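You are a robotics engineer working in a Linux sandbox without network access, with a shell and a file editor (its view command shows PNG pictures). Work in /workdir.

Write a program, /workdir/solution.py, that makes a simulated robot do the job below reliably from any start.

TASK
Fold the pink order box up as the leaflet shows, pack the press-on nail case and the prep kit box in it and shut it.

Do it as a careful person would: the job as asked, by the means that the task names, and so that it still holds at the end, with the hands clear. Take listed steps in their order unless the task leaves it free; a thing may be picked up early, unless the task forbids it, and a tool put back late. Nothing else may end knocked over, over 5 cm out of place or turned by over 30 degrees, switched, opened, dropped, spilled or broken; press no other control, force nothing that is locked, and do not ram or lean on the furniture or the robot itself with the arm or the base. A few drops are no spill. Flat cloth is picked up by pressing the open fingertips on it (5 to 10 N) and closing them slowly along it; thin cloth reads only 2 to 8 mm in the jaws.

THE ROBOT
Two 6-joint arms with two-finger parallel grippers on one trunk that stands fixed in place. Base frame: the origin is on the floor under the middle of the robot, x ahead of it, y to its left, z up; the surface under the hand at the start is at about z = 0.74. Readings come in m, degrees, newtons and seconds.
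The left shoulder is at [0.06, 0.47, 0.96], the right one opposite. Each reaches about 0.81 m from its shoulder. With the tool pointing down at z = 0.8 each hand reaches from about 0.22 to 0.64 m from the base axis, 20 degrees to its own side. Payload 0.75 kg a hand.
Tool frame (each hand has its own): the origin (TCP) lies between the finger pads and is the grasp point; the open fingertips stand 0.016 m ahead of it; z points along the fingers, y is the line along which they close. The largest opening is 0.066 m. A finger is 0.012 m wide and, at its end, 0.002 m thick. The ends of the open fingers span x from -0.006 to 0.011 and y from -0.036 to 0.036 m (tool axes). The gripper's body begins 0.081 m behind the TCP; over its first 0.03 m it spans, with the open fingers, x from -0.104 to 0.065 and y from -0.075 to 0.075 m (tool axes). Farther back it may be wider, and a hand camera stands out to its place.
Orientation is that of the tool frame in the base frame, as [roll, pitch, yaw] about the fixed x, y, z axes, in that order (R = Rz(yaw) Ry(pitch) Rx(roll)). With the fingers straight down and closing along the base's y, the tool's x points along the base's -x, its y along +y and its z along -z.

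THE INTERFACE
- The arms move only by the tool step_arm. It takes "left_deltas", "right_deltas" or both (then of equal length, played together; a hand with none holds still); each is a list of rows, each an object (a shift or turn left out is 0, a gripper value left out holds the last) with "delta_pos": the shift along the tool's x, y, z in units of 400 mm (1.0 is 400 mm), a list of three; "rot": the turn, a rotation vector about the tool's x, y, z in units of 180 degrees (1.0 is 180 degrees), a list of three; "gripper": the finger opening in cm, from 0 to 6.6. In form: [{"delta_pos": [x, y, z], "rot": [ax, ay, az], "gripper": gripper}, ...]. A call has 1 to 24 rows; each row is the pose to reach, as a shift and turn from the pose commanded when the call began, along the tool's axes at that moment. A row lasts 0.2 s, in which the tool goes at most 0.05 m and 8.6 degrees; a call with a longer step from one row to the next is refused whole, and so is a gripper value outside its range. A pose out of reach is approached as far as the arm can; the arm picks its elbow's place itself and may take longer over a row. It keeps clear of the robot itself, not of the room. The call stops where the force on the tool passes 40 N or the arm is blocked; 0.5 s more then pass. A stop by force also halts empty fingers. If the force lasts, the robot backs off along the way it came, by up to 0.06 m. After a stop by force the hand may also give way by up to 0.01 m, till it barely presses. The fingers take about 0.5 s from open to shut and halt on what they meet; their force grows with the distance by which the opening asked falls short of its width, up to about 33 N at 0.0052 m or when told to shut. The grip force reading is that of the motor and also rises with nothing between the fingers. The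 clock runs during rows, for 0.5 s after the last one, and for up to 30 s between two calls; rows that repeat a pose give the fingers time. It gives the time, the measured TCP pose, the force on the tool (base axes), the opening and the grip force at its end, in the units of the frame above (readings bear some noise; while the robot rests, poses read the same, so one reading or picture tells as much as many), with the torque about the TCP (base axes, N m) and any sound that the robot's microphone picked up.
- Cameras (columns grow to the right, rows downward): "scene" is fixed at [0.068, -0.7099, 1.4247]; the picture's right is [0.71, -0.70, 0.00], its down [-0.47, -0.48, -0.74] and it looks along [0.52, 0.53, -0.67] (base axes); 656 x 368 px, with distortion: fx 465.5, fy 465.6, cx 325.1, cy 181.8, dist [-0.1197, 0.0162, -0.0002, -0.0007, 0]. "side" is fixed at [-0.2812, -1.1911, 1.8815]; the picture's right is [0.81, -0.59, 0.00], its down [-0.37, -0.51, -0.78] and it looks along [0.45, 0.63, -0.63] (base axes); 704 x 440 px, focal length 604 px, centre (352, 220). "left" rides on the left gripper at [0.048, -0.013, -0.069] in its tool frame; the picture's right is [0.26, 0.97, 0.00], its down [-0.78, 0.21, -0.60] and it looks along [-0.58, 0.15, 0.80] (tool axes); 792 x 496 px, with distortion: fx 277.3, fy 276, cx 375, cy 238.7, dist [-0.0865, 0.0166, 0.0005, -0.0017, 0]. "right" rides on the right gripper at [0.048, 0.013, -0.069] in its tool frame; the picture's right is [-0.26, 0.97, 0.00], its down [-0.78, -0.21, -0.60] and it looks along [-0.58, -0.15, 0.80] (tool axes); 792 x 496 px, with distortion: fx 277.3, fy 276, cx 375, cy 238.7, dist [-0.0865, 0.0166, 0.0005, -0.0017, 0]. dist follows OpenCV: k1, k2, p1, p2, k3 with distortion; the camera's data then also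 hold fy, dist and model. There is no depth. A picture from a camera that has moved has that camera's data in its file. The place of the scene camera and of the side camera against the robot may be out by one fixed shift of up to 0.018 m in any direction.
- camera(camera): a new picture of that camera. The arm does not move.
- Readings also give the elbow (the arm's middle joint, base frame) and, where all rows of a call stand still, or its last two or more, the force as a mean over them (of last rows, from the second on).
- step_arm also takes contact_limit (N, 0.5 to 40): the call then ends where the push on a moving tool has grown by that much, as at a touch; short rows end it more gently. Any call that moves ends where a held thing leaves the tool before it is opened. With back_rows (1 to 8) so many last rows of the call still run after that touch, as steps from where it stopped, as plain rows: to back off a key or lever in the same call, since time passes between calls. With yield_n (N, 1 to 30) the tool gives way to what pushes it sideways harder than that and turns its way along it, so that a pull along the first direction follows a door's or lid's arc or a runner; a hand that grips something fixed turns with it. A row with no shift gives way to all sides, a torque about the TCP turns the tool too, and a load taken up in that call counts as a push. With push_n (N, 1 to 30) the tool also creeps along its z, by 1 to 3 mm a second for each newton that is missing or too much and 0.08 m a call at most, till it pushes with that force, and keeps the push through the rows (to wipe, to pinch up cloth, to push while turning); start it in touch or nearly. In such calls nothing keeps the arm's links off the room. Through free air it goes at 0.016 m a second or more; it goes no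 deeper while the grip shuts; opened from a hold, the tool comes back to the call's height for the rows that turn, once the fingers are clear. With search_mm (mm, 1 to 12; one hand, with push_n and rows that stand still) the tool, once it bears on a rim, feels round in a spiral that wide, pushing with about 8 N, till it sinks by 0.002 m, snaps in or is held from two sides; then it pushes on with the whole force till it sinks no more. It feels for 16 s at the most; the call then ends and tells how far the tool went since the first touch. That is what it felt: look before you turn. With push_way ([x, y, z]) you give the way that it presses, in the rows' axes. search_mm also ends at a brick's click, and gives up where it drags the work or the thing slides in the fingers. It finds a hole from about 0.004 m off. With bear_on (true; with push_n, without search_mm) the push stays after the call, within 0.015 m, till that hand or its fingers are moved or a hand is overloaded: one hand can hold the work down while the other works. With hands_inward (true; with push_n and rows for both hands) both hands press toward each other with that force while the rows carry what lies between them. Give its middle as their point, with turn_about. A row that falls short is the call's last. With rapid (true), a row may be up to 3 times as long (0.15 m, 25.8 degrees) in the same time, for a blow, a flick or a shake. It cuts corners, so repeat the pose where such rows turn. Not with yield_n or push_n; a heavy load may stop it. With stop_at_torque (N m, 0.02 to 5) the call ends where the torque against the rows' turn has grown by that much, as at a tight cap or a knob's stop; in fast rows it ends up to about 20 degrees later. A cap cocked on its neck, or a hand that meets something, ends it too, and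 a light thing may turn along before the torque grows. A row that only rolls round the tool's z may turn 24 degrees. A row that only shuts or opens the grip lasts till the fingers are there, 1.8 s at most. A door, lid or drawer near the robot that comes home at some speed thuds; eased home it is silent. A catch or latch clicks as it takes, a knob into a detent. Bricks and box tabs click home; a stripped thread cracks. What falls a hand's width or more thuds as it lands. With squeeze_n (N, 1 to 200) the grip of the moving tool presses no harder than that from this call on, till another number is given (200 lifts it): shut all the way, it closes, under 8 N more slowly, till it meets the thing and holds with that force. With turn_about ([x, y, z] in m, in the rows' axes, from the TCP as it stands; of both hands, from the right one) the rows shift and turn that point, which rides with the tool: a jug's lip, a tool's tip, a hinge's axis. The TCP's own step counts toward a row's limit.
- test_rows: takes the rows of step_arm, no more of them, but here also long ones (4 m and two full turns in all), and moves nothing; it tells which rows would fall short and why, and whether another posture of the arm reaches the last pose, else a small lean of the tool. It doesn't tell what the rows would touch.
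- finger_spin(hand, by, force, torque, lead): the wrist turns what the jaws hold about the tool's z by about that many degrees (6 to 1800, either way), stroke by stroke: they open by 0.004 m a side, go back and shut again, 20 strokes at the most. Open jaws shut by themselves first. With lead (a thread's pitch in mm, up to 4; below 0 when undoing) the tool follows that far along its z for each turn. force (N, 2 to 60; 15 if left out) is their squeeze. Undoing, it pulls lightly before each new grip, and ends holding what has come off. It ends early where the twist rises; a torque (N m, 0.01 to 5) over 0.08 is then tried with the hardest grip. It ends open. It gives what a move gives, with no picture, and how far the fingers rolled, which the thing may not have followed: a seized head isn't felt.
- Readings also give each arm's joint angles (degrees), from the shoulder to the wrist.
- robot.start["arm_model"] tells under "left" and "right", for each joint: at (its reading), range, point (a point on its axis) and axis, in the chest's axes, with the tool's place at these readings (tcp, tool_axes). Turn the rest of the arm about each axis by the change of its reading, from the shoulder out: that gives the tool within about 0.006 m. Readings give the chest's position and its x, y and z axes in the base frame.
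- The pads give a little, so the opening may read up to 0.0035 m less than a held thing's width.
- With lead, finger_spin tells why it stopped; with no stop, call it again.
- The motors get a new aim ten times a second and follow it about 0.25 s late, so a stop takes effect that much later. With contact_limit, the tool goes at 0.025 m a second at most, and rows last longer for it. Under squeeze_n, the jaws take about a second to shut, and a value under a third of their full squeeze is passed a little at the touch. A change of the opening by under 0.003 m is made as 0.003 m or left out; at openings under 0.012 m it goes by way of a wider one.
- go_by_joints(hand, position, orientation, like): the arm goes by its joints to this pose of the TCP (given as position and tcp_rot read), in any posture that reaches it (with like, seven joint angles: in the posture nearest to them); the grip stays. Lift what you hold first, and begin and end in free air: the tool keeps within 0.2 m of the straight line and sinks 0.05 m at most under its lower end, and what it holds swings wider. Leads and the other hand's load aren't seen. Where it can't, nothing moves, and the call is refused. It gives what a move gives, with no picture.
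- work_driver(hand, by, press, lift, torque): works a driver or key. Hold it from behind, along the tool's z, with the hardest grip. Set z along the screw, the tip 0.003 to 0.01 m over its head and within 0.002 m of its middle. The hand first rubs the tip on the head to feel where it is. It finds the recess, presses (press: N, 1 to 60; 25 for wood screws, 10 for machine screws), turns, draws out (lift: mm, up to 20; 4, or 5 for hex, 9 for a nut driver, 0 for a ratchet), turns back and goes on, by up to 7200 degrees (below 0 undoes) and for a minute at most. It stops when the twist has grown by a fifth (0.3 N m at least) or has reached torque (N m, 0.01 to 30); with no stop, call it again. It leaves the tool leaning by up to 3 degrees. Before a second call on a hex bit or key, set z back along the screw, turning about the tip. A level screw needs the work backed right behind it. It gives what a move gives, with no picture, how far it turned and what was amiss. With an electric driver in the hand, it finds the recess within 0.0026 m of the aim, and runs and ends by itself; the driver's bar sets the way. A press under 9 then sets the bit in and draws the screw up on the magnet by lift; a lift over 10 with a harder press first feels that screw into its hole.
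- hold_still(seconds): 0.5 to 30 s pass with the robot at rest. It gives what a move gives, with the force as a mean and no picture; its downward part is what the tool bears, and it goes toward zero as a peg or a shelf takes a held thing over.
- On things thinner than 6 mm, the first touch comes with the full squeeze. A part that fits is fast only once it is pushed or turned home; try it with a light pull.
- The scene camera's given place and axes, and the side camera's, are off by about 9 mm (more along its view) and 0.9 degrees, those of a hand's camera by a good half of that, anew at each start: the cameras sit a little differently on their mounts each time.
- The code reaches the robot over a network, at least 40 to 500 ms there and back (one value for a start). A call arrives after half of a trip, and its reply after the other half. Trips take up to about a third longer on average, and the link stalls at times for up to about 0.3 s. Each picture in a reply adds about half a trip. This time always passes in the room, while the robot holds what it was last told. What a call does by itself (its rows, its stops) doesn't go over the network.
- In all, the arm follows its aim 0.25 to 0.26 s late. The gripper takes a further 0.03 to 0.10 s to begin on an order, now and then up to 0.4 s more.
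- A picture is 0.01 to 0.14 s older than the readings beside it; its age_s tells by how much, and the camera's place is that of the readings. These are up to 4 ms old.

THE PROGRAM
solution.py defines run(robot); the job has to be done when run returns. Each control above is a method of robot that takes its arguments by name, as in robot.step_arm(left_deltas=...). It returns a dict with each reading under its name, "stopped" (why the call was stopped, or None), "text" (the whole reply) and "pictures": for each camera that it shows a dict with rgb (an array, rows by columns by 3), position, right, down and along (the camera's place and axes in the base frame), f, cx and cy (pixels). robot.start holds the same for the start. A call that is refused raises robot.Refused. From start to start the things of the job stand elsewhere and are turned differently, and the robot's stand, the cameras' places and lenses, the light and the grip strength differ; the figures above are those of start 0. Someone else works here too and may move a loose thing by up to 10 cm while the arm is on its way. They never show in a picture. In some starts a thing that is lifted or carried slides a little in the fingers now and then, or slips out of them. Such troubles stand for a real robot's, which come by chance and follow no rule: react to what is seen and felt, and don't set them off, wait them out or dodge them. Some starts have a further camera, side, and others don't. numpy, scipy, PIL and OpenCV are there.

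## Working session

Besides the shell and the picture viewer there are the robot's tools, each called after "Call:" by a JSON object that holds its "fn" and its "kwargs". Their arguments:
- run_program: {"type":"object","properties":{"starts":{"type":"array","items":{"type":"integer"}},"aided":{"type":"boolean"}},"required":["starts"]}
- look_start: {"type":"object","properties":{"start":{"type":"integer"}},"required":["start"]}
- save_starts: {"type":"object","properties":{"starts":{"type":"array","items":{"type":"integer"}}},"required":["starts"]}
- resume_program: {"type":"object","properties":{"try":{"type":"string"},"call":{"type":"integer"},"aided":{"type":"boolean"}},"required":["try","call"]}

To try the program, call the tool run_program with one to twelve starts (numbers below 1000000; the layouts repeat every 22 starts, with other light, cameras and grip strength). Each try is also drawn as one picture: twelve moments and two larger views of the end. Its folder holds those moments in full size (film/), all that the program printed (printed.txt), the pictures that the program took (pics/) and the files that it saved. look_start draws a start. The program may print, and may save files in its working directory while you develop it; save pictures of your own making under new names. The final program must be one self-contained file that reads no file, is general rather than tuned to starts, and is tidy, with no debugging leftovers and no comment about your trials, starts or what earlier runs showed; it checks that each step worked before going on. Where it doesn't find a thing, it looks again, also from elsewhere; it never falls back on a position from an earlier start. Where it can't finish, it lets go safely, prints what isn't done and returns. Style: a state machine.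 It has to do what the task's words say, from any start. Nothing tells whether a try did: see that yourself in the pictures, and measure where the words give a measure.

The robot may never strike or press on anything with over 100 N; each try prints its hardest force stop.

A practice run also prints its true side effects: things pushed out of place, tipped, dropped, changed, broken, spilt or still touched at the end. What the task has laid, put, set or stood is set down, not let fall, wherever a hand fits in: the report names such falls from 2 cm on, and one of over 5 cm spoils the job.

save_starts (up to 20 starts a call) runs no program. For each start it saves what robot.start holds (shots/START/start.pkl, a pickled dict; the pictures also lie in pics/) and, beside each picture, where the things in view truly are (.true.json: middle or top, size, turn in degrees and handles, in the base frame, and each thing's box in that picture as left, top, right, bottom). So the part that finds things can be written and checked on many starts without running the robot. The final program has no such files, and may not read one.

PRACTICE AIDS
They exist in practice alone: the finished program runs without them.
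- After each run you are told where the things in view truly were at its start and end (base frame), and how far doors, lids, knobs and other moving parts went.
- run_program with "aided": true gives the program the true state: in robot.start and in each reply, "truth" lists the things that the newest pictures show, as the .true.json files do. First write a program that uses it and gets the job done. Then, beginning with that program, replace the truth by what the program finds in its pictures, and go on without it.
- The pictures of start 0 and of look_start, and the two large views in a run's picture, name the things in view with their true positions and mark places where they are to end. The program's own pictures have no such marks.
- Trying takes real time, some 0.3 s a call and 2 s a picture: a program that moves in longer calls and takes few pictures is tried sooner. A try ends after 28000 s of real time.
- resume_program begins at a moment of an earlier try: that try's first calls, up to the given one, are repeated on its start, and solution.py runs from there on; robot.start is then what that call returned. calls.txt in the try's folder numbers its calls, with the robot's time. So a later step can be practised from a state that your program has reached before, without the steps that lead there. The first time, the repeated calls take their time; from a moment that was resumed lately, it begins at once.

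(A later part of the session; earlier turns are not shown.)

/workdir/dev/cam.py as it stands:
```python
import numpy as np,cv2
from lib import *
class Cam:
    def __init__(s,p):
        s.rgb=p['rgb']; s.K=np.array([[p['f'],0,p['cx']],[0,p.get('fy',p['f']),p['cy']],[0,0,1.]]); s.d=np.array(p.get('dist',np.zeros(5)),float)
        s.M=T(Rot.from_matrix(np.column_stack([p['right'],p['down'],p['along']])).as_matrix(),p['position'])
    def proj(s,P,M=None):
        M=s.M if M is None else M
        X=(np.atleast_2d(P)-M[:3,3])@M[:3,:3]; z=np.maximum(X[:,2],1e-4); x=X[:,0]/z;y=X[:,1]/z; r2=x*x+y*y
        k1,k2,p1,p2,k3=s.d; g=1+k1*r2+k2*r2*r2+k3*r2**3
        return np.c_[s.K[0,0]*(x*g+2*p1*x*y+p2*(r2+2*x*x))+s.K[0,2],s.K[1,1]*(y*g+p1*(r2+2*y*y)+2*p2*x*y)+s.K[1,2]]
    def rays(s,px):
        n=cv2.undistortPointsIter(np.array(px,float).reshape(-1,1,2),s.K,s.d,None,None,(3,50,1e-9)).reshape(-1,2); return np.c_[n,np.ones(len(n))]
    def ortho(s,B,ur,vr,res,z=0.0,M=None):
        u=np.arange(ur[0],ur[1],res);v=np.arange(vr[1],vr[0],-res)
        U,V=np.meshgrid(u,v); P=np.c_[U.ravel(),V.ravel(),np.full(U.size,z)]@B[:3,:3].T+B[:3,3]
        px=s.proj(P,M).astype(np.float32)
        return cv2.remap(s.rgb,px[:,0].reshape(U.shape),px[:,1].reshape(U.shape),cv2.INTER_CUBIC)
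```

Call:
{"fn": "resume_program", "kwargs": {"try": "runs/034_start16", "call": 160, "aided": true}}

```text
start 16: the program ran to its end; ended at 546 s after 11 calls; force stops 0; side effects: order box back is still touched; picture: runs/035_start16/film.png
truly, at the start (base frame, m): pink order box middle [0.321, -0.055, 0.741], turned -88.0 degrees; press-on nail case middle [0.287, 0.24, 0.754], turned -87.0 degrees; pink order box inside top [0.323, -0.055, 0.743], turned -88.0 degrees; prep kit box middle [0.361, 0.24, 0.754], turned -95.0 degrees; pink order box back wall middle [0.416, -0.052, 0.741], turned to -0.0 degrees (shut 90.0, open 0.0); pink order box right side middle [0.325, -0.17, 0.741], turned to -0.0 degrees (shut 90.0, open 0.0); pink order box right back ear middle [0.417, -0.167, 0.741], turned to 0.0 degrees (shut 90.0, open 0.0); pink order box front wall middle [0.226, -0.058, 0.741], turned to -0.0 degrees (shut 90.0, open 0.0); pink order box right front ear middle [0.232, -0.173, 0.741], turned to -0.0 degrees (shut 90.0, open 0.0); pink order box left side middle [0.317, 0.06, 0.741], turned to -0.0 degrees (shut 90.0, open 0.0); pink order box wall top middle [0.194, -0.059, 0.741], turned to -0.0 degrees (shut 90.0, open 0.0); pink order box left back ear middle [0.41, 0.063, 0.741], turned to 0.0 degrees (shut 90.0, open 0.0); pink order box lid middle [0.506, -0.049, 0.741], turned to -0.0 degrees (shut 90.0, open 0.0); pink order box inner wall middle [0.162, -0.06, 0.741], turned to -0.0 degrees (shut 90.0, open 0.0); pink order box left front ear middle [0.225, 0.057, 0.741], turned to -0.0 degrees (shut 90.0, open 0.0); pink order box right lid wing middle [0.512, -0.152, 0.741], turned to 0.0 degrees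 (shut 90.0, open 0.0)
truly, at the end (base frame, m): pink order box middle [0.343, -0.07, 0.741], turned -180.0 degrees; press-on nail case middle [0.287, 0.24, 0.754], turned -87.0 degrees; pink order box inside top [0.343, -0.071, 0.743], turned -180.0 degrees; prep kit box middle [0.361, 0.24, 0.754], turned -95.0 degrees; pink order box front wall middle [0.343, -0.003, 0.77], turned to 89.8 degrees (shut 90.0, open 0.0); pink order box back wall middle [0.344, -0.165, 0.741], turned to -0.0 degrees (shut 90.0, open 0.0); pink order box wall top middle [0.343, -0.006, 0.8], turned to 69.6 degrees (shut 90.0, open 0.0); pink order box left front ear middle [0.4, -0.006, 0.77], turned to 89.6 degrees (shut 90.0, open 0.0); pink order box right front ear middle [0.286, -0.007, 0.77], turned to 89.6 degrees (shut 90.0, open 0.0); pink order box left back ear middle [0.401, -0.136, 0.77], turned to 83.9 degrees (shut 90.0, open 0.0); pink order box right back ear middle [0.286, -0.136, 0.77], turned to 84.0 degrees (shut 90.0, open 0.0); pink order box lid middle [0.344, -0.255, 0.742], turned to 0.0 degrees (shut 90.0, open 0.0); pink order box left side middle [0.43, -0.069, 0.77], turned to 90.0 degrees (shut 90.0, open 0.0); pink order box right side middle [0.256, -0.07, 0.77], turned to 90.0 degrees (shut 90.0, open 0.0); pink order box left lid wing middle [0.447, -0.257, 0.742], turned to 0.1 degrees (shut 90.0, open 0.0); pink order box right lid wing middle [0.241, -0.259, 0.742], turned to 0.1 degrees (shut 90.0, open 0.0)
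truly, parts that move: pink order box back wall turns from 90 (shut) to 0 (open) degrees: -0 at the start, -3.4 to 1.4 on the way, -0 at the end; pink order box right side turns from 90 (shut) to 0 (open) degrees: -0 at the start, -0 to 148.3 on the way, 90 at the end; pink order box right back ear turns from 90 (shut) to 0 (open) degrees: 0 at the start, -34 to 148.1 on the way, 84 at the end; pink order box front wall turns from 90 (shut) to 0 (open) degrees: -0 at the start, -0 to 90.9 on the way, 89.8 at the end; pink order box right front ear turns from 90 (shut) to 0 (open) degrees: -0 at the start, -34.1 to 146.4 on the way, 89.6 at the end; pink order box left side turns from 90 (shut) to 0 (open) degrees: -0 at the start, -0 to 153.8 on the way, 90 at the end; pink order box wall top turns from 90 (shut) to 0 (open) degrees: -0 at the start, -0.6 to 96.9 on the way, 69.6 at the end; pink order box left back ear turns from 90 (shut) to 0 (open) degrees: 0 at the start, -55.2 to 145.7 on the way, 83.9 at the end
[-2.4  0.3 -4.4] 0.066 0.1 19.4 89/44/14/90/90/86/86 []
[-2.3  1.1 -3.3] 0.06 0.0 18.8 91/57/19/93/94/86/86 []
[-1.1  1.3 -0.3] 0.0531 0.2 18.9 91/70/24/94/95/87/87 []
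[-1.1  1.7  0.6] 0.0471 0.0 19.4 90/93/33/93/93/90/90 []
STOP stopped in row 4 (left hand): the held thing left the tool; the commanded pose is now the measured one
[0. 0. 0.] 0.0386 0.6 6.0 90/97/52/90/90/90/90 []
[ 1.1  0.4 -0.2] 0.0285 1.6 3.5 89/97/64/90/90/90/90 []
[ 2.  -1.7  0.9] 0.0237 10.8 2.2 89/87/77/90/90/90/90 []
[-0.3 -0.4 -0.2] 0.0085 16.4 2.9 90/71/109/90/90/90/90 []
box[0, 0, 1] y-180.0 t0 fw=90 iw=109 lbe=84 lfe=90 ls=90 rbe=84 rfe=90 rs=90 wt=71 []
ckpt squeezed 170 t 543.8
box[0, 0, 1] y-180.0 t0 fw=90 iw=109 lbe=84 lfe=90 ls=90 rbe=84 rfe=90 rs=90 wt=70 []
```

```bash
cd /workdir; ls; ls runs | tail -5; wc -l dev/*.py; cat solution.py; cat dev/rig.py
```

```text
dev
pics
runs
shots
solution.py
start0
v.png
v2.png
031_start16
032_start16
033_start16
034_start16
035_start16
   14 dev/an1.py
   16 dev/an2.py
   11 dev/an3.py
   17 dev/an4.py
   48 dev/blank.py
   18 dev/cam.py
   24 dev/dry.py
   31 dev/fing.py
   89 dev/geo.py
   30 dev/geo_fit.py
   89 dev/lib.py
   13 dev/mont.py
   11 dev/o1.py
   18 dev/o10.py
   19 dev/o11.py
   21 dev/o2.py
   22 dev/o3.py
   23 dev/o4.py
   17 dev/o5.py
   12 dev/o6.py
   28 dev/o7.py
   11 dev/o8.py
   23 dev/o9.py
   18 dev/p1.py
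  133 dev/rig.py
   22 dev/s1.py
  205 dev/steps.py
  983 total
import sys; sys.path.insert(0,'/workdir/dev')
from steps import *
def run(robot):
    g=Rig2.load(robot,'/workdir/runs/034_start16/state_160.pkl')
    try:
        front2(g)
    finally: g.save()
from lib import *
from cam import Cam
import blank, fing, os
from scipy.optimize import least_squares
np.set_printoptions(precision=1,suppress=True,linewidth=200)
TIP=np.array([0.0035,0,0.016])
HANDS=('left','right')
KP=np.array([200,265,240,50,140,10.]); FR=np.radians([.18,1.08,.53,.15,.3,.15]); BI=np.radians([0,-.52,.08,0,0,0]); LEARN=np.radians([.08,.35,.2,0,.1,0])
def ori(az,tilt,spin=0): return Rz(az)@Ry(-tilt)@DOWN@Rz(spin)
def at(p,R,y=0.0): return T(R,np.array(p,float)-R@(TIP+[0,y,0]))
PRIOR=np.r_[np.radians([.7,.7,.9,1.2,1.5,3]),np.radians([.4,.7,.4]),[.0015,.0015,.002],np.radians([.4]*3),np.radians([.25]*3),[.002]*3]
MEAN=np.zeros(21); MEAN[6:9]=np.radians([.2,-.7,-.4])
class Arm:
    def __init__(s,start,h):
        s.h=h; s.kin=Kin(start,h); s.x=MEAN.copy(); s.C=None
        s.read(start); s.cmd=s.tcp.copy(); s.qd=s.q.copy(); s.sg=np.zeros(6)
        s.fr=np.radians([.18,1.08,.53,.15,.3,.15]); s.bias=np.radians([0,-.52,.08,0,0,0]); s.turn=s.q.copy()
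    def read(s,r):
        s.tcp=T(rpy(r[s.h+'_tcp_rot']),r[s.h+'_position']); q=np.radians(np.array(r[s.h+'_joint angles'])[IDX])
        M,J,_,_=s.kin.fk(q,True); e=np.r_[s.tcp[:3,3]-M[:3,3],logR(s.tcp[:3,:3]@M[:3,:3].T)]; w=np.array([1e4]*3+[1.5e3]*3)
        s.q=q+np.linalg.lstsq(np.vstack([J*w[:,None],np.eye(6)*1e3]),np.r_[e*w,np.zeros(6)],rcond=None)[0]
        s.w=r[s.h+'_gripper_width']; s.F=np.array(r[s.h+'_contact_force'])
    def true(s,q=None,x=None):
        q=s.q if q is None else q; x=s.x if x is None else x
        M,J,A,P=s.kin.fk(q,True); g=np.zeros(6)
        lev=lambda r,a: r[0]*a[1]-r[1]*a[0]
        g[1]=x[6]*lev(P[4]-P[1],A[1])/0.4; g[2]=x[7]*lev(P[4]-P[2],A[2])/0.3; g[4]=x[8]*lev(M[:3,2],A[4])
        W=s.kin.fk(q+x[:6]+g); W[:3,3]+=W[:3,:3]@x[9:12]; R=rv(x[15:18])
        return T(R,P[1]-R@P[1]+x[18:21])@W
    def cam(s,q=None,x=None):
        x=s.x if x is None else x; R=rv(x[12:15])
        return s.true(q,x)@T(R,TIP-R@TIP)@s.C
    def solve(s,G,q):
        q=np.array(q,float)
        for _ in range(40):
            M=s.true(q); J=s.kin.fk(q,True)[1]; e=np.r_[G[:3,3]-M[:3,3],logR(G[:3,:3]@M[:3,:3].T)]
            if np.abs(e).max()<2e-5: break
            d=J.T@np.linalg.solve(J@J.T+1e-5*np.eye(6),e); q+=d*min(1,0.3/np.abs(d).max())
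        if np.abs(e).max()>2e-3 or (q<s.kin.rng[:,0]+0.02).any() or (q>s.kin.rng[:,1]-0.02).any() or q[2]<0.3: raise ValueError(f'unreachable {s.h} {np.degrees(q)} {np.abs(e).max()}')
        return q
    force=np.zeros(3); dq=np.zeros(6)
    def aim(s,G,F=np.zeros(3)):
        q=s.solve(G,s.qd); M,J,_,_=s.kin.fk(q,True); dq=J.T@np.r_[F,np.cross(M[:3,:3]@TIP,F)]/KP
        s.sg=np.clip(s.sg+(q+dq-s.qd-s.dq)/np.radians(0.08),-1,1); s.qd=q; s.dq=dq; s.force=F
        s.qc=q+dq+s.sg*s.fr+s.bias
        return s.kin.fk(s.qc)
    def learn(s,q0):
        e=(s.qd-s.q)*(np.abs(s.sg)>0.99)*((s.q-q0)*s.sg>np.radians(0.1)); e=np.clip(e,-0.02,0.02)
        s.fr=np.clip(s.fr+0.25*e*s.sg,FR-LEARN,FR+LEARN); s.bias=np.clip(s.bias+0.25*e,BI-LEARN,BI+LEARN)
    def resync(s): s.force=np.zeros(3); s.dq=np.zeros(6); s.cmd=s.tcp.copy(); s.qd=s.q.copy(); s.sg=np.clip(-s.bias/(s.fr+1e-4),-1,1)
    def goal(s): return s.true(s.qd)
class Rig2:
    def __init__(s,robot):
        s.r=robot; s.last=robot.start; s.n=0; s.log=[]; s.arm={h:Arm(robot.start,h) for h in HANDS}; s.obs=[]; s.B=None
    def __getstate__(s): return {k:v for k,v in s.__dict__.items() if k not in('r','log')}
    def ckpt(s,name=''): pickle.dump(s,open(f'state_{s.n}.pkl','wb')); print('ckpt',name,s.n,'t',s.last.get('time_s'))
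    @staticmethod
    def load(robot,path): s=pickle.load(open(path,'rb')); s.r=robot; s.log=[]; return s
    def save(s): pickle.dump(s.log,open('log.pkl','wb'))
    def rows(s,paths,grip={},free=True,**kw):
        n=max(len(p) for p in paths.values()); C={h:[s.arm[h].cmd] for h in paths}
        for i in range(n):
            new={}
            for h,p in paths.items(): G=p[min(i,len(p)-1)]; new[h]=s.arm[h].aim(*G) if isinstance(G,tuple) else s.arm[h].aim(G)
            m=int(max(max(d/0.047,r/8.2) for d,r in(dist(C[h][-1],new[h]) for h in paths)))+1
            for h in paths: A=C[h][-1]; C[h]+=[interp(A,new[h],(j+1)/m) for j in range(m)]
        n=len(C[h])-1
        for a in range(0,n,24):
            args={}
            for h in paths:
                A=s.arm[h]; I=inv(A.cmd); R=[]
                for G in C[h][a+1:a+25]:
                    D=I@G; row={'delta_pos':(D[:3,3]/0.4).tolist(),'rot':(logR(D[:3,:3])/np.pi).tolist()}
                    if h in grip: row['gripper']=grip[h]*100
                    R.append(row)
                args[h+'_deltas']=R; A.cmd=G
            s.n+=1; s.last=s.r.step_arm(**args,**kw); q0={h:A.q for h,A in s.arm.items()}
            for A in s.arm.values(): A.read(s.last)
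            s.log.append(('move',s.last,{h:(A.qd.copy(),A.sg.copy(),A.q.copy(),A.cmd.copy()) for h,A in s.arm.items()}))
            for k,v in s.last.items():
                if 'out of reach' in k: print('REACH',k[:5],v); raise SystemExit
            if s.last['stopped']:
                print('STOP',s.last['stopped'])
                for A in s.arm.values(): A.resync()
                return False
            if free and a+24>=n:
                for h in paths: s.arm[h].learn(q0[h])
        return True
    def go(s,left=None,right=None,dp=0.025,dr=6,grip={},hold=0,box=True,**kw):
        P={}
        for h,G in(('left',left),('right',right)):
            if G is None: continue
            if not isinstance(G,list): G=[G]
            A=s.arm[h].goal();Fa=s.arm[h].force;P[h]=[]
            for B in G:
                B,F=B if isinstance(B,tuple) else (B,np.zeros(3)); F=np.array(F,float)
                if box: B=s.B@B; F=s.B[:3,:3]@F
                d,r=dist(A,B); n=max(1,int(np.ceil(max(d/dp,r/dr,np.linalg.norm(F-Fa)/4)))); P[h]+=[(interp(A,B,(i+1)/n),Fa+(F-Fa)*(i+1)/n) for i in range(n)];A=B;Fa=F
            P[h]+=[(A,Fa)]*hold
        return s.rows(P,grip,**kw)
    def settle(s,*hs,tol=0.8,n=2):
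        for _ in range(n):
            P={}
            for h in hs:
                if np.linalg.norm(s.err(h))>tol: A=s.arm[h]; P[h]=[A.goal()]*2; A.qd=A.q.copy()
            if P: s.rows(P)
    def pic(s,c):
        s.n+=1; r=s.r.camera(camera=c); s.log.append(('pic',r,dict(cam=c,last=s.last,M=s.arm[c].cam() if c in s.arm and s.arm[c].C is not None else None,B=s.B))); s.tr=r.get('truth'); return Cam(r['pictures'][c])
    def calib(s,h,c=None):
        A=s.arm[h]; c=c or s.pic(h)
        if A.C is None:
            A.C,inf=fing.finger_fit(c,inv(A.tcp)@c.M,A.w)
        M,inf=blank.fit(c,inv(s.B)@A.cam())
        if inf is None or inf['n']<0.5*inf['nok']: print('calib fail',h); return
        cov=np.linalg.inv(inf['H']/1.5**2+np.eye(6))+np.diag([5e-4**2]*3+[2e-3**2]*3)
        s.obs.append((h,A.q.copy(),s.B@M,np.linalg.inv(np.linalg.cholesky(cov))))
        e0=1000*((s.B@M@inv(A.cam())@A.true())[:3,3]-A.true()[:3,3])
        def f(z):
            x=MEAN+z*PRIOR; r=[z]
            for hh,q,W,S in s.obs:
                if hh==h: D=inv(W)@A.cam(q,x); r.append(S@np.r_[D[:3,3],logR(D[:3,:3])])
            return np.concatenate(r)
        A.x=MEAN+least_squares(f,(A.x-MEAN)/PRIOR,max_nfev=4).x*PRIOR
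        print('calib',h,inf['n'],inf['nok'],'innov',e0)
    def tip(s,h,y=0.0): return (inv(s.B)@s.arm[h].true()@np.r_[TIP+[0,y,0],1])[:3]
    def err(s,h): A=s.arm[h]; return 1000*(inv(s.B)[:3,:3]@((A.true()-A.goal())@np.r_[TIP,1])[:3])
    def truth(s):
        o=[]
        for t in s.last.get('truth',[]):
            if t['name']=='pink order box': o.append(f"box{np.round(1000*(inv(s.B)@np.r_[t['centre'],1])[:3]).astype(int).tolist()} y{t['yaw']} t{t['tilt']}")
            elif 'now' in t and abs(t['now'])>0.6: o.append(''.join(w[0] for w in t['name'].split()[3:])+f"={t['now']:.0f}")
        return ' '.join(sorted(o))
    def say(s,tag,h,y=0.0): print(tag,'tip',1000*s.tip(h,y),'err',s.err(h),'F',s.arm[h].F,s.truth())
```

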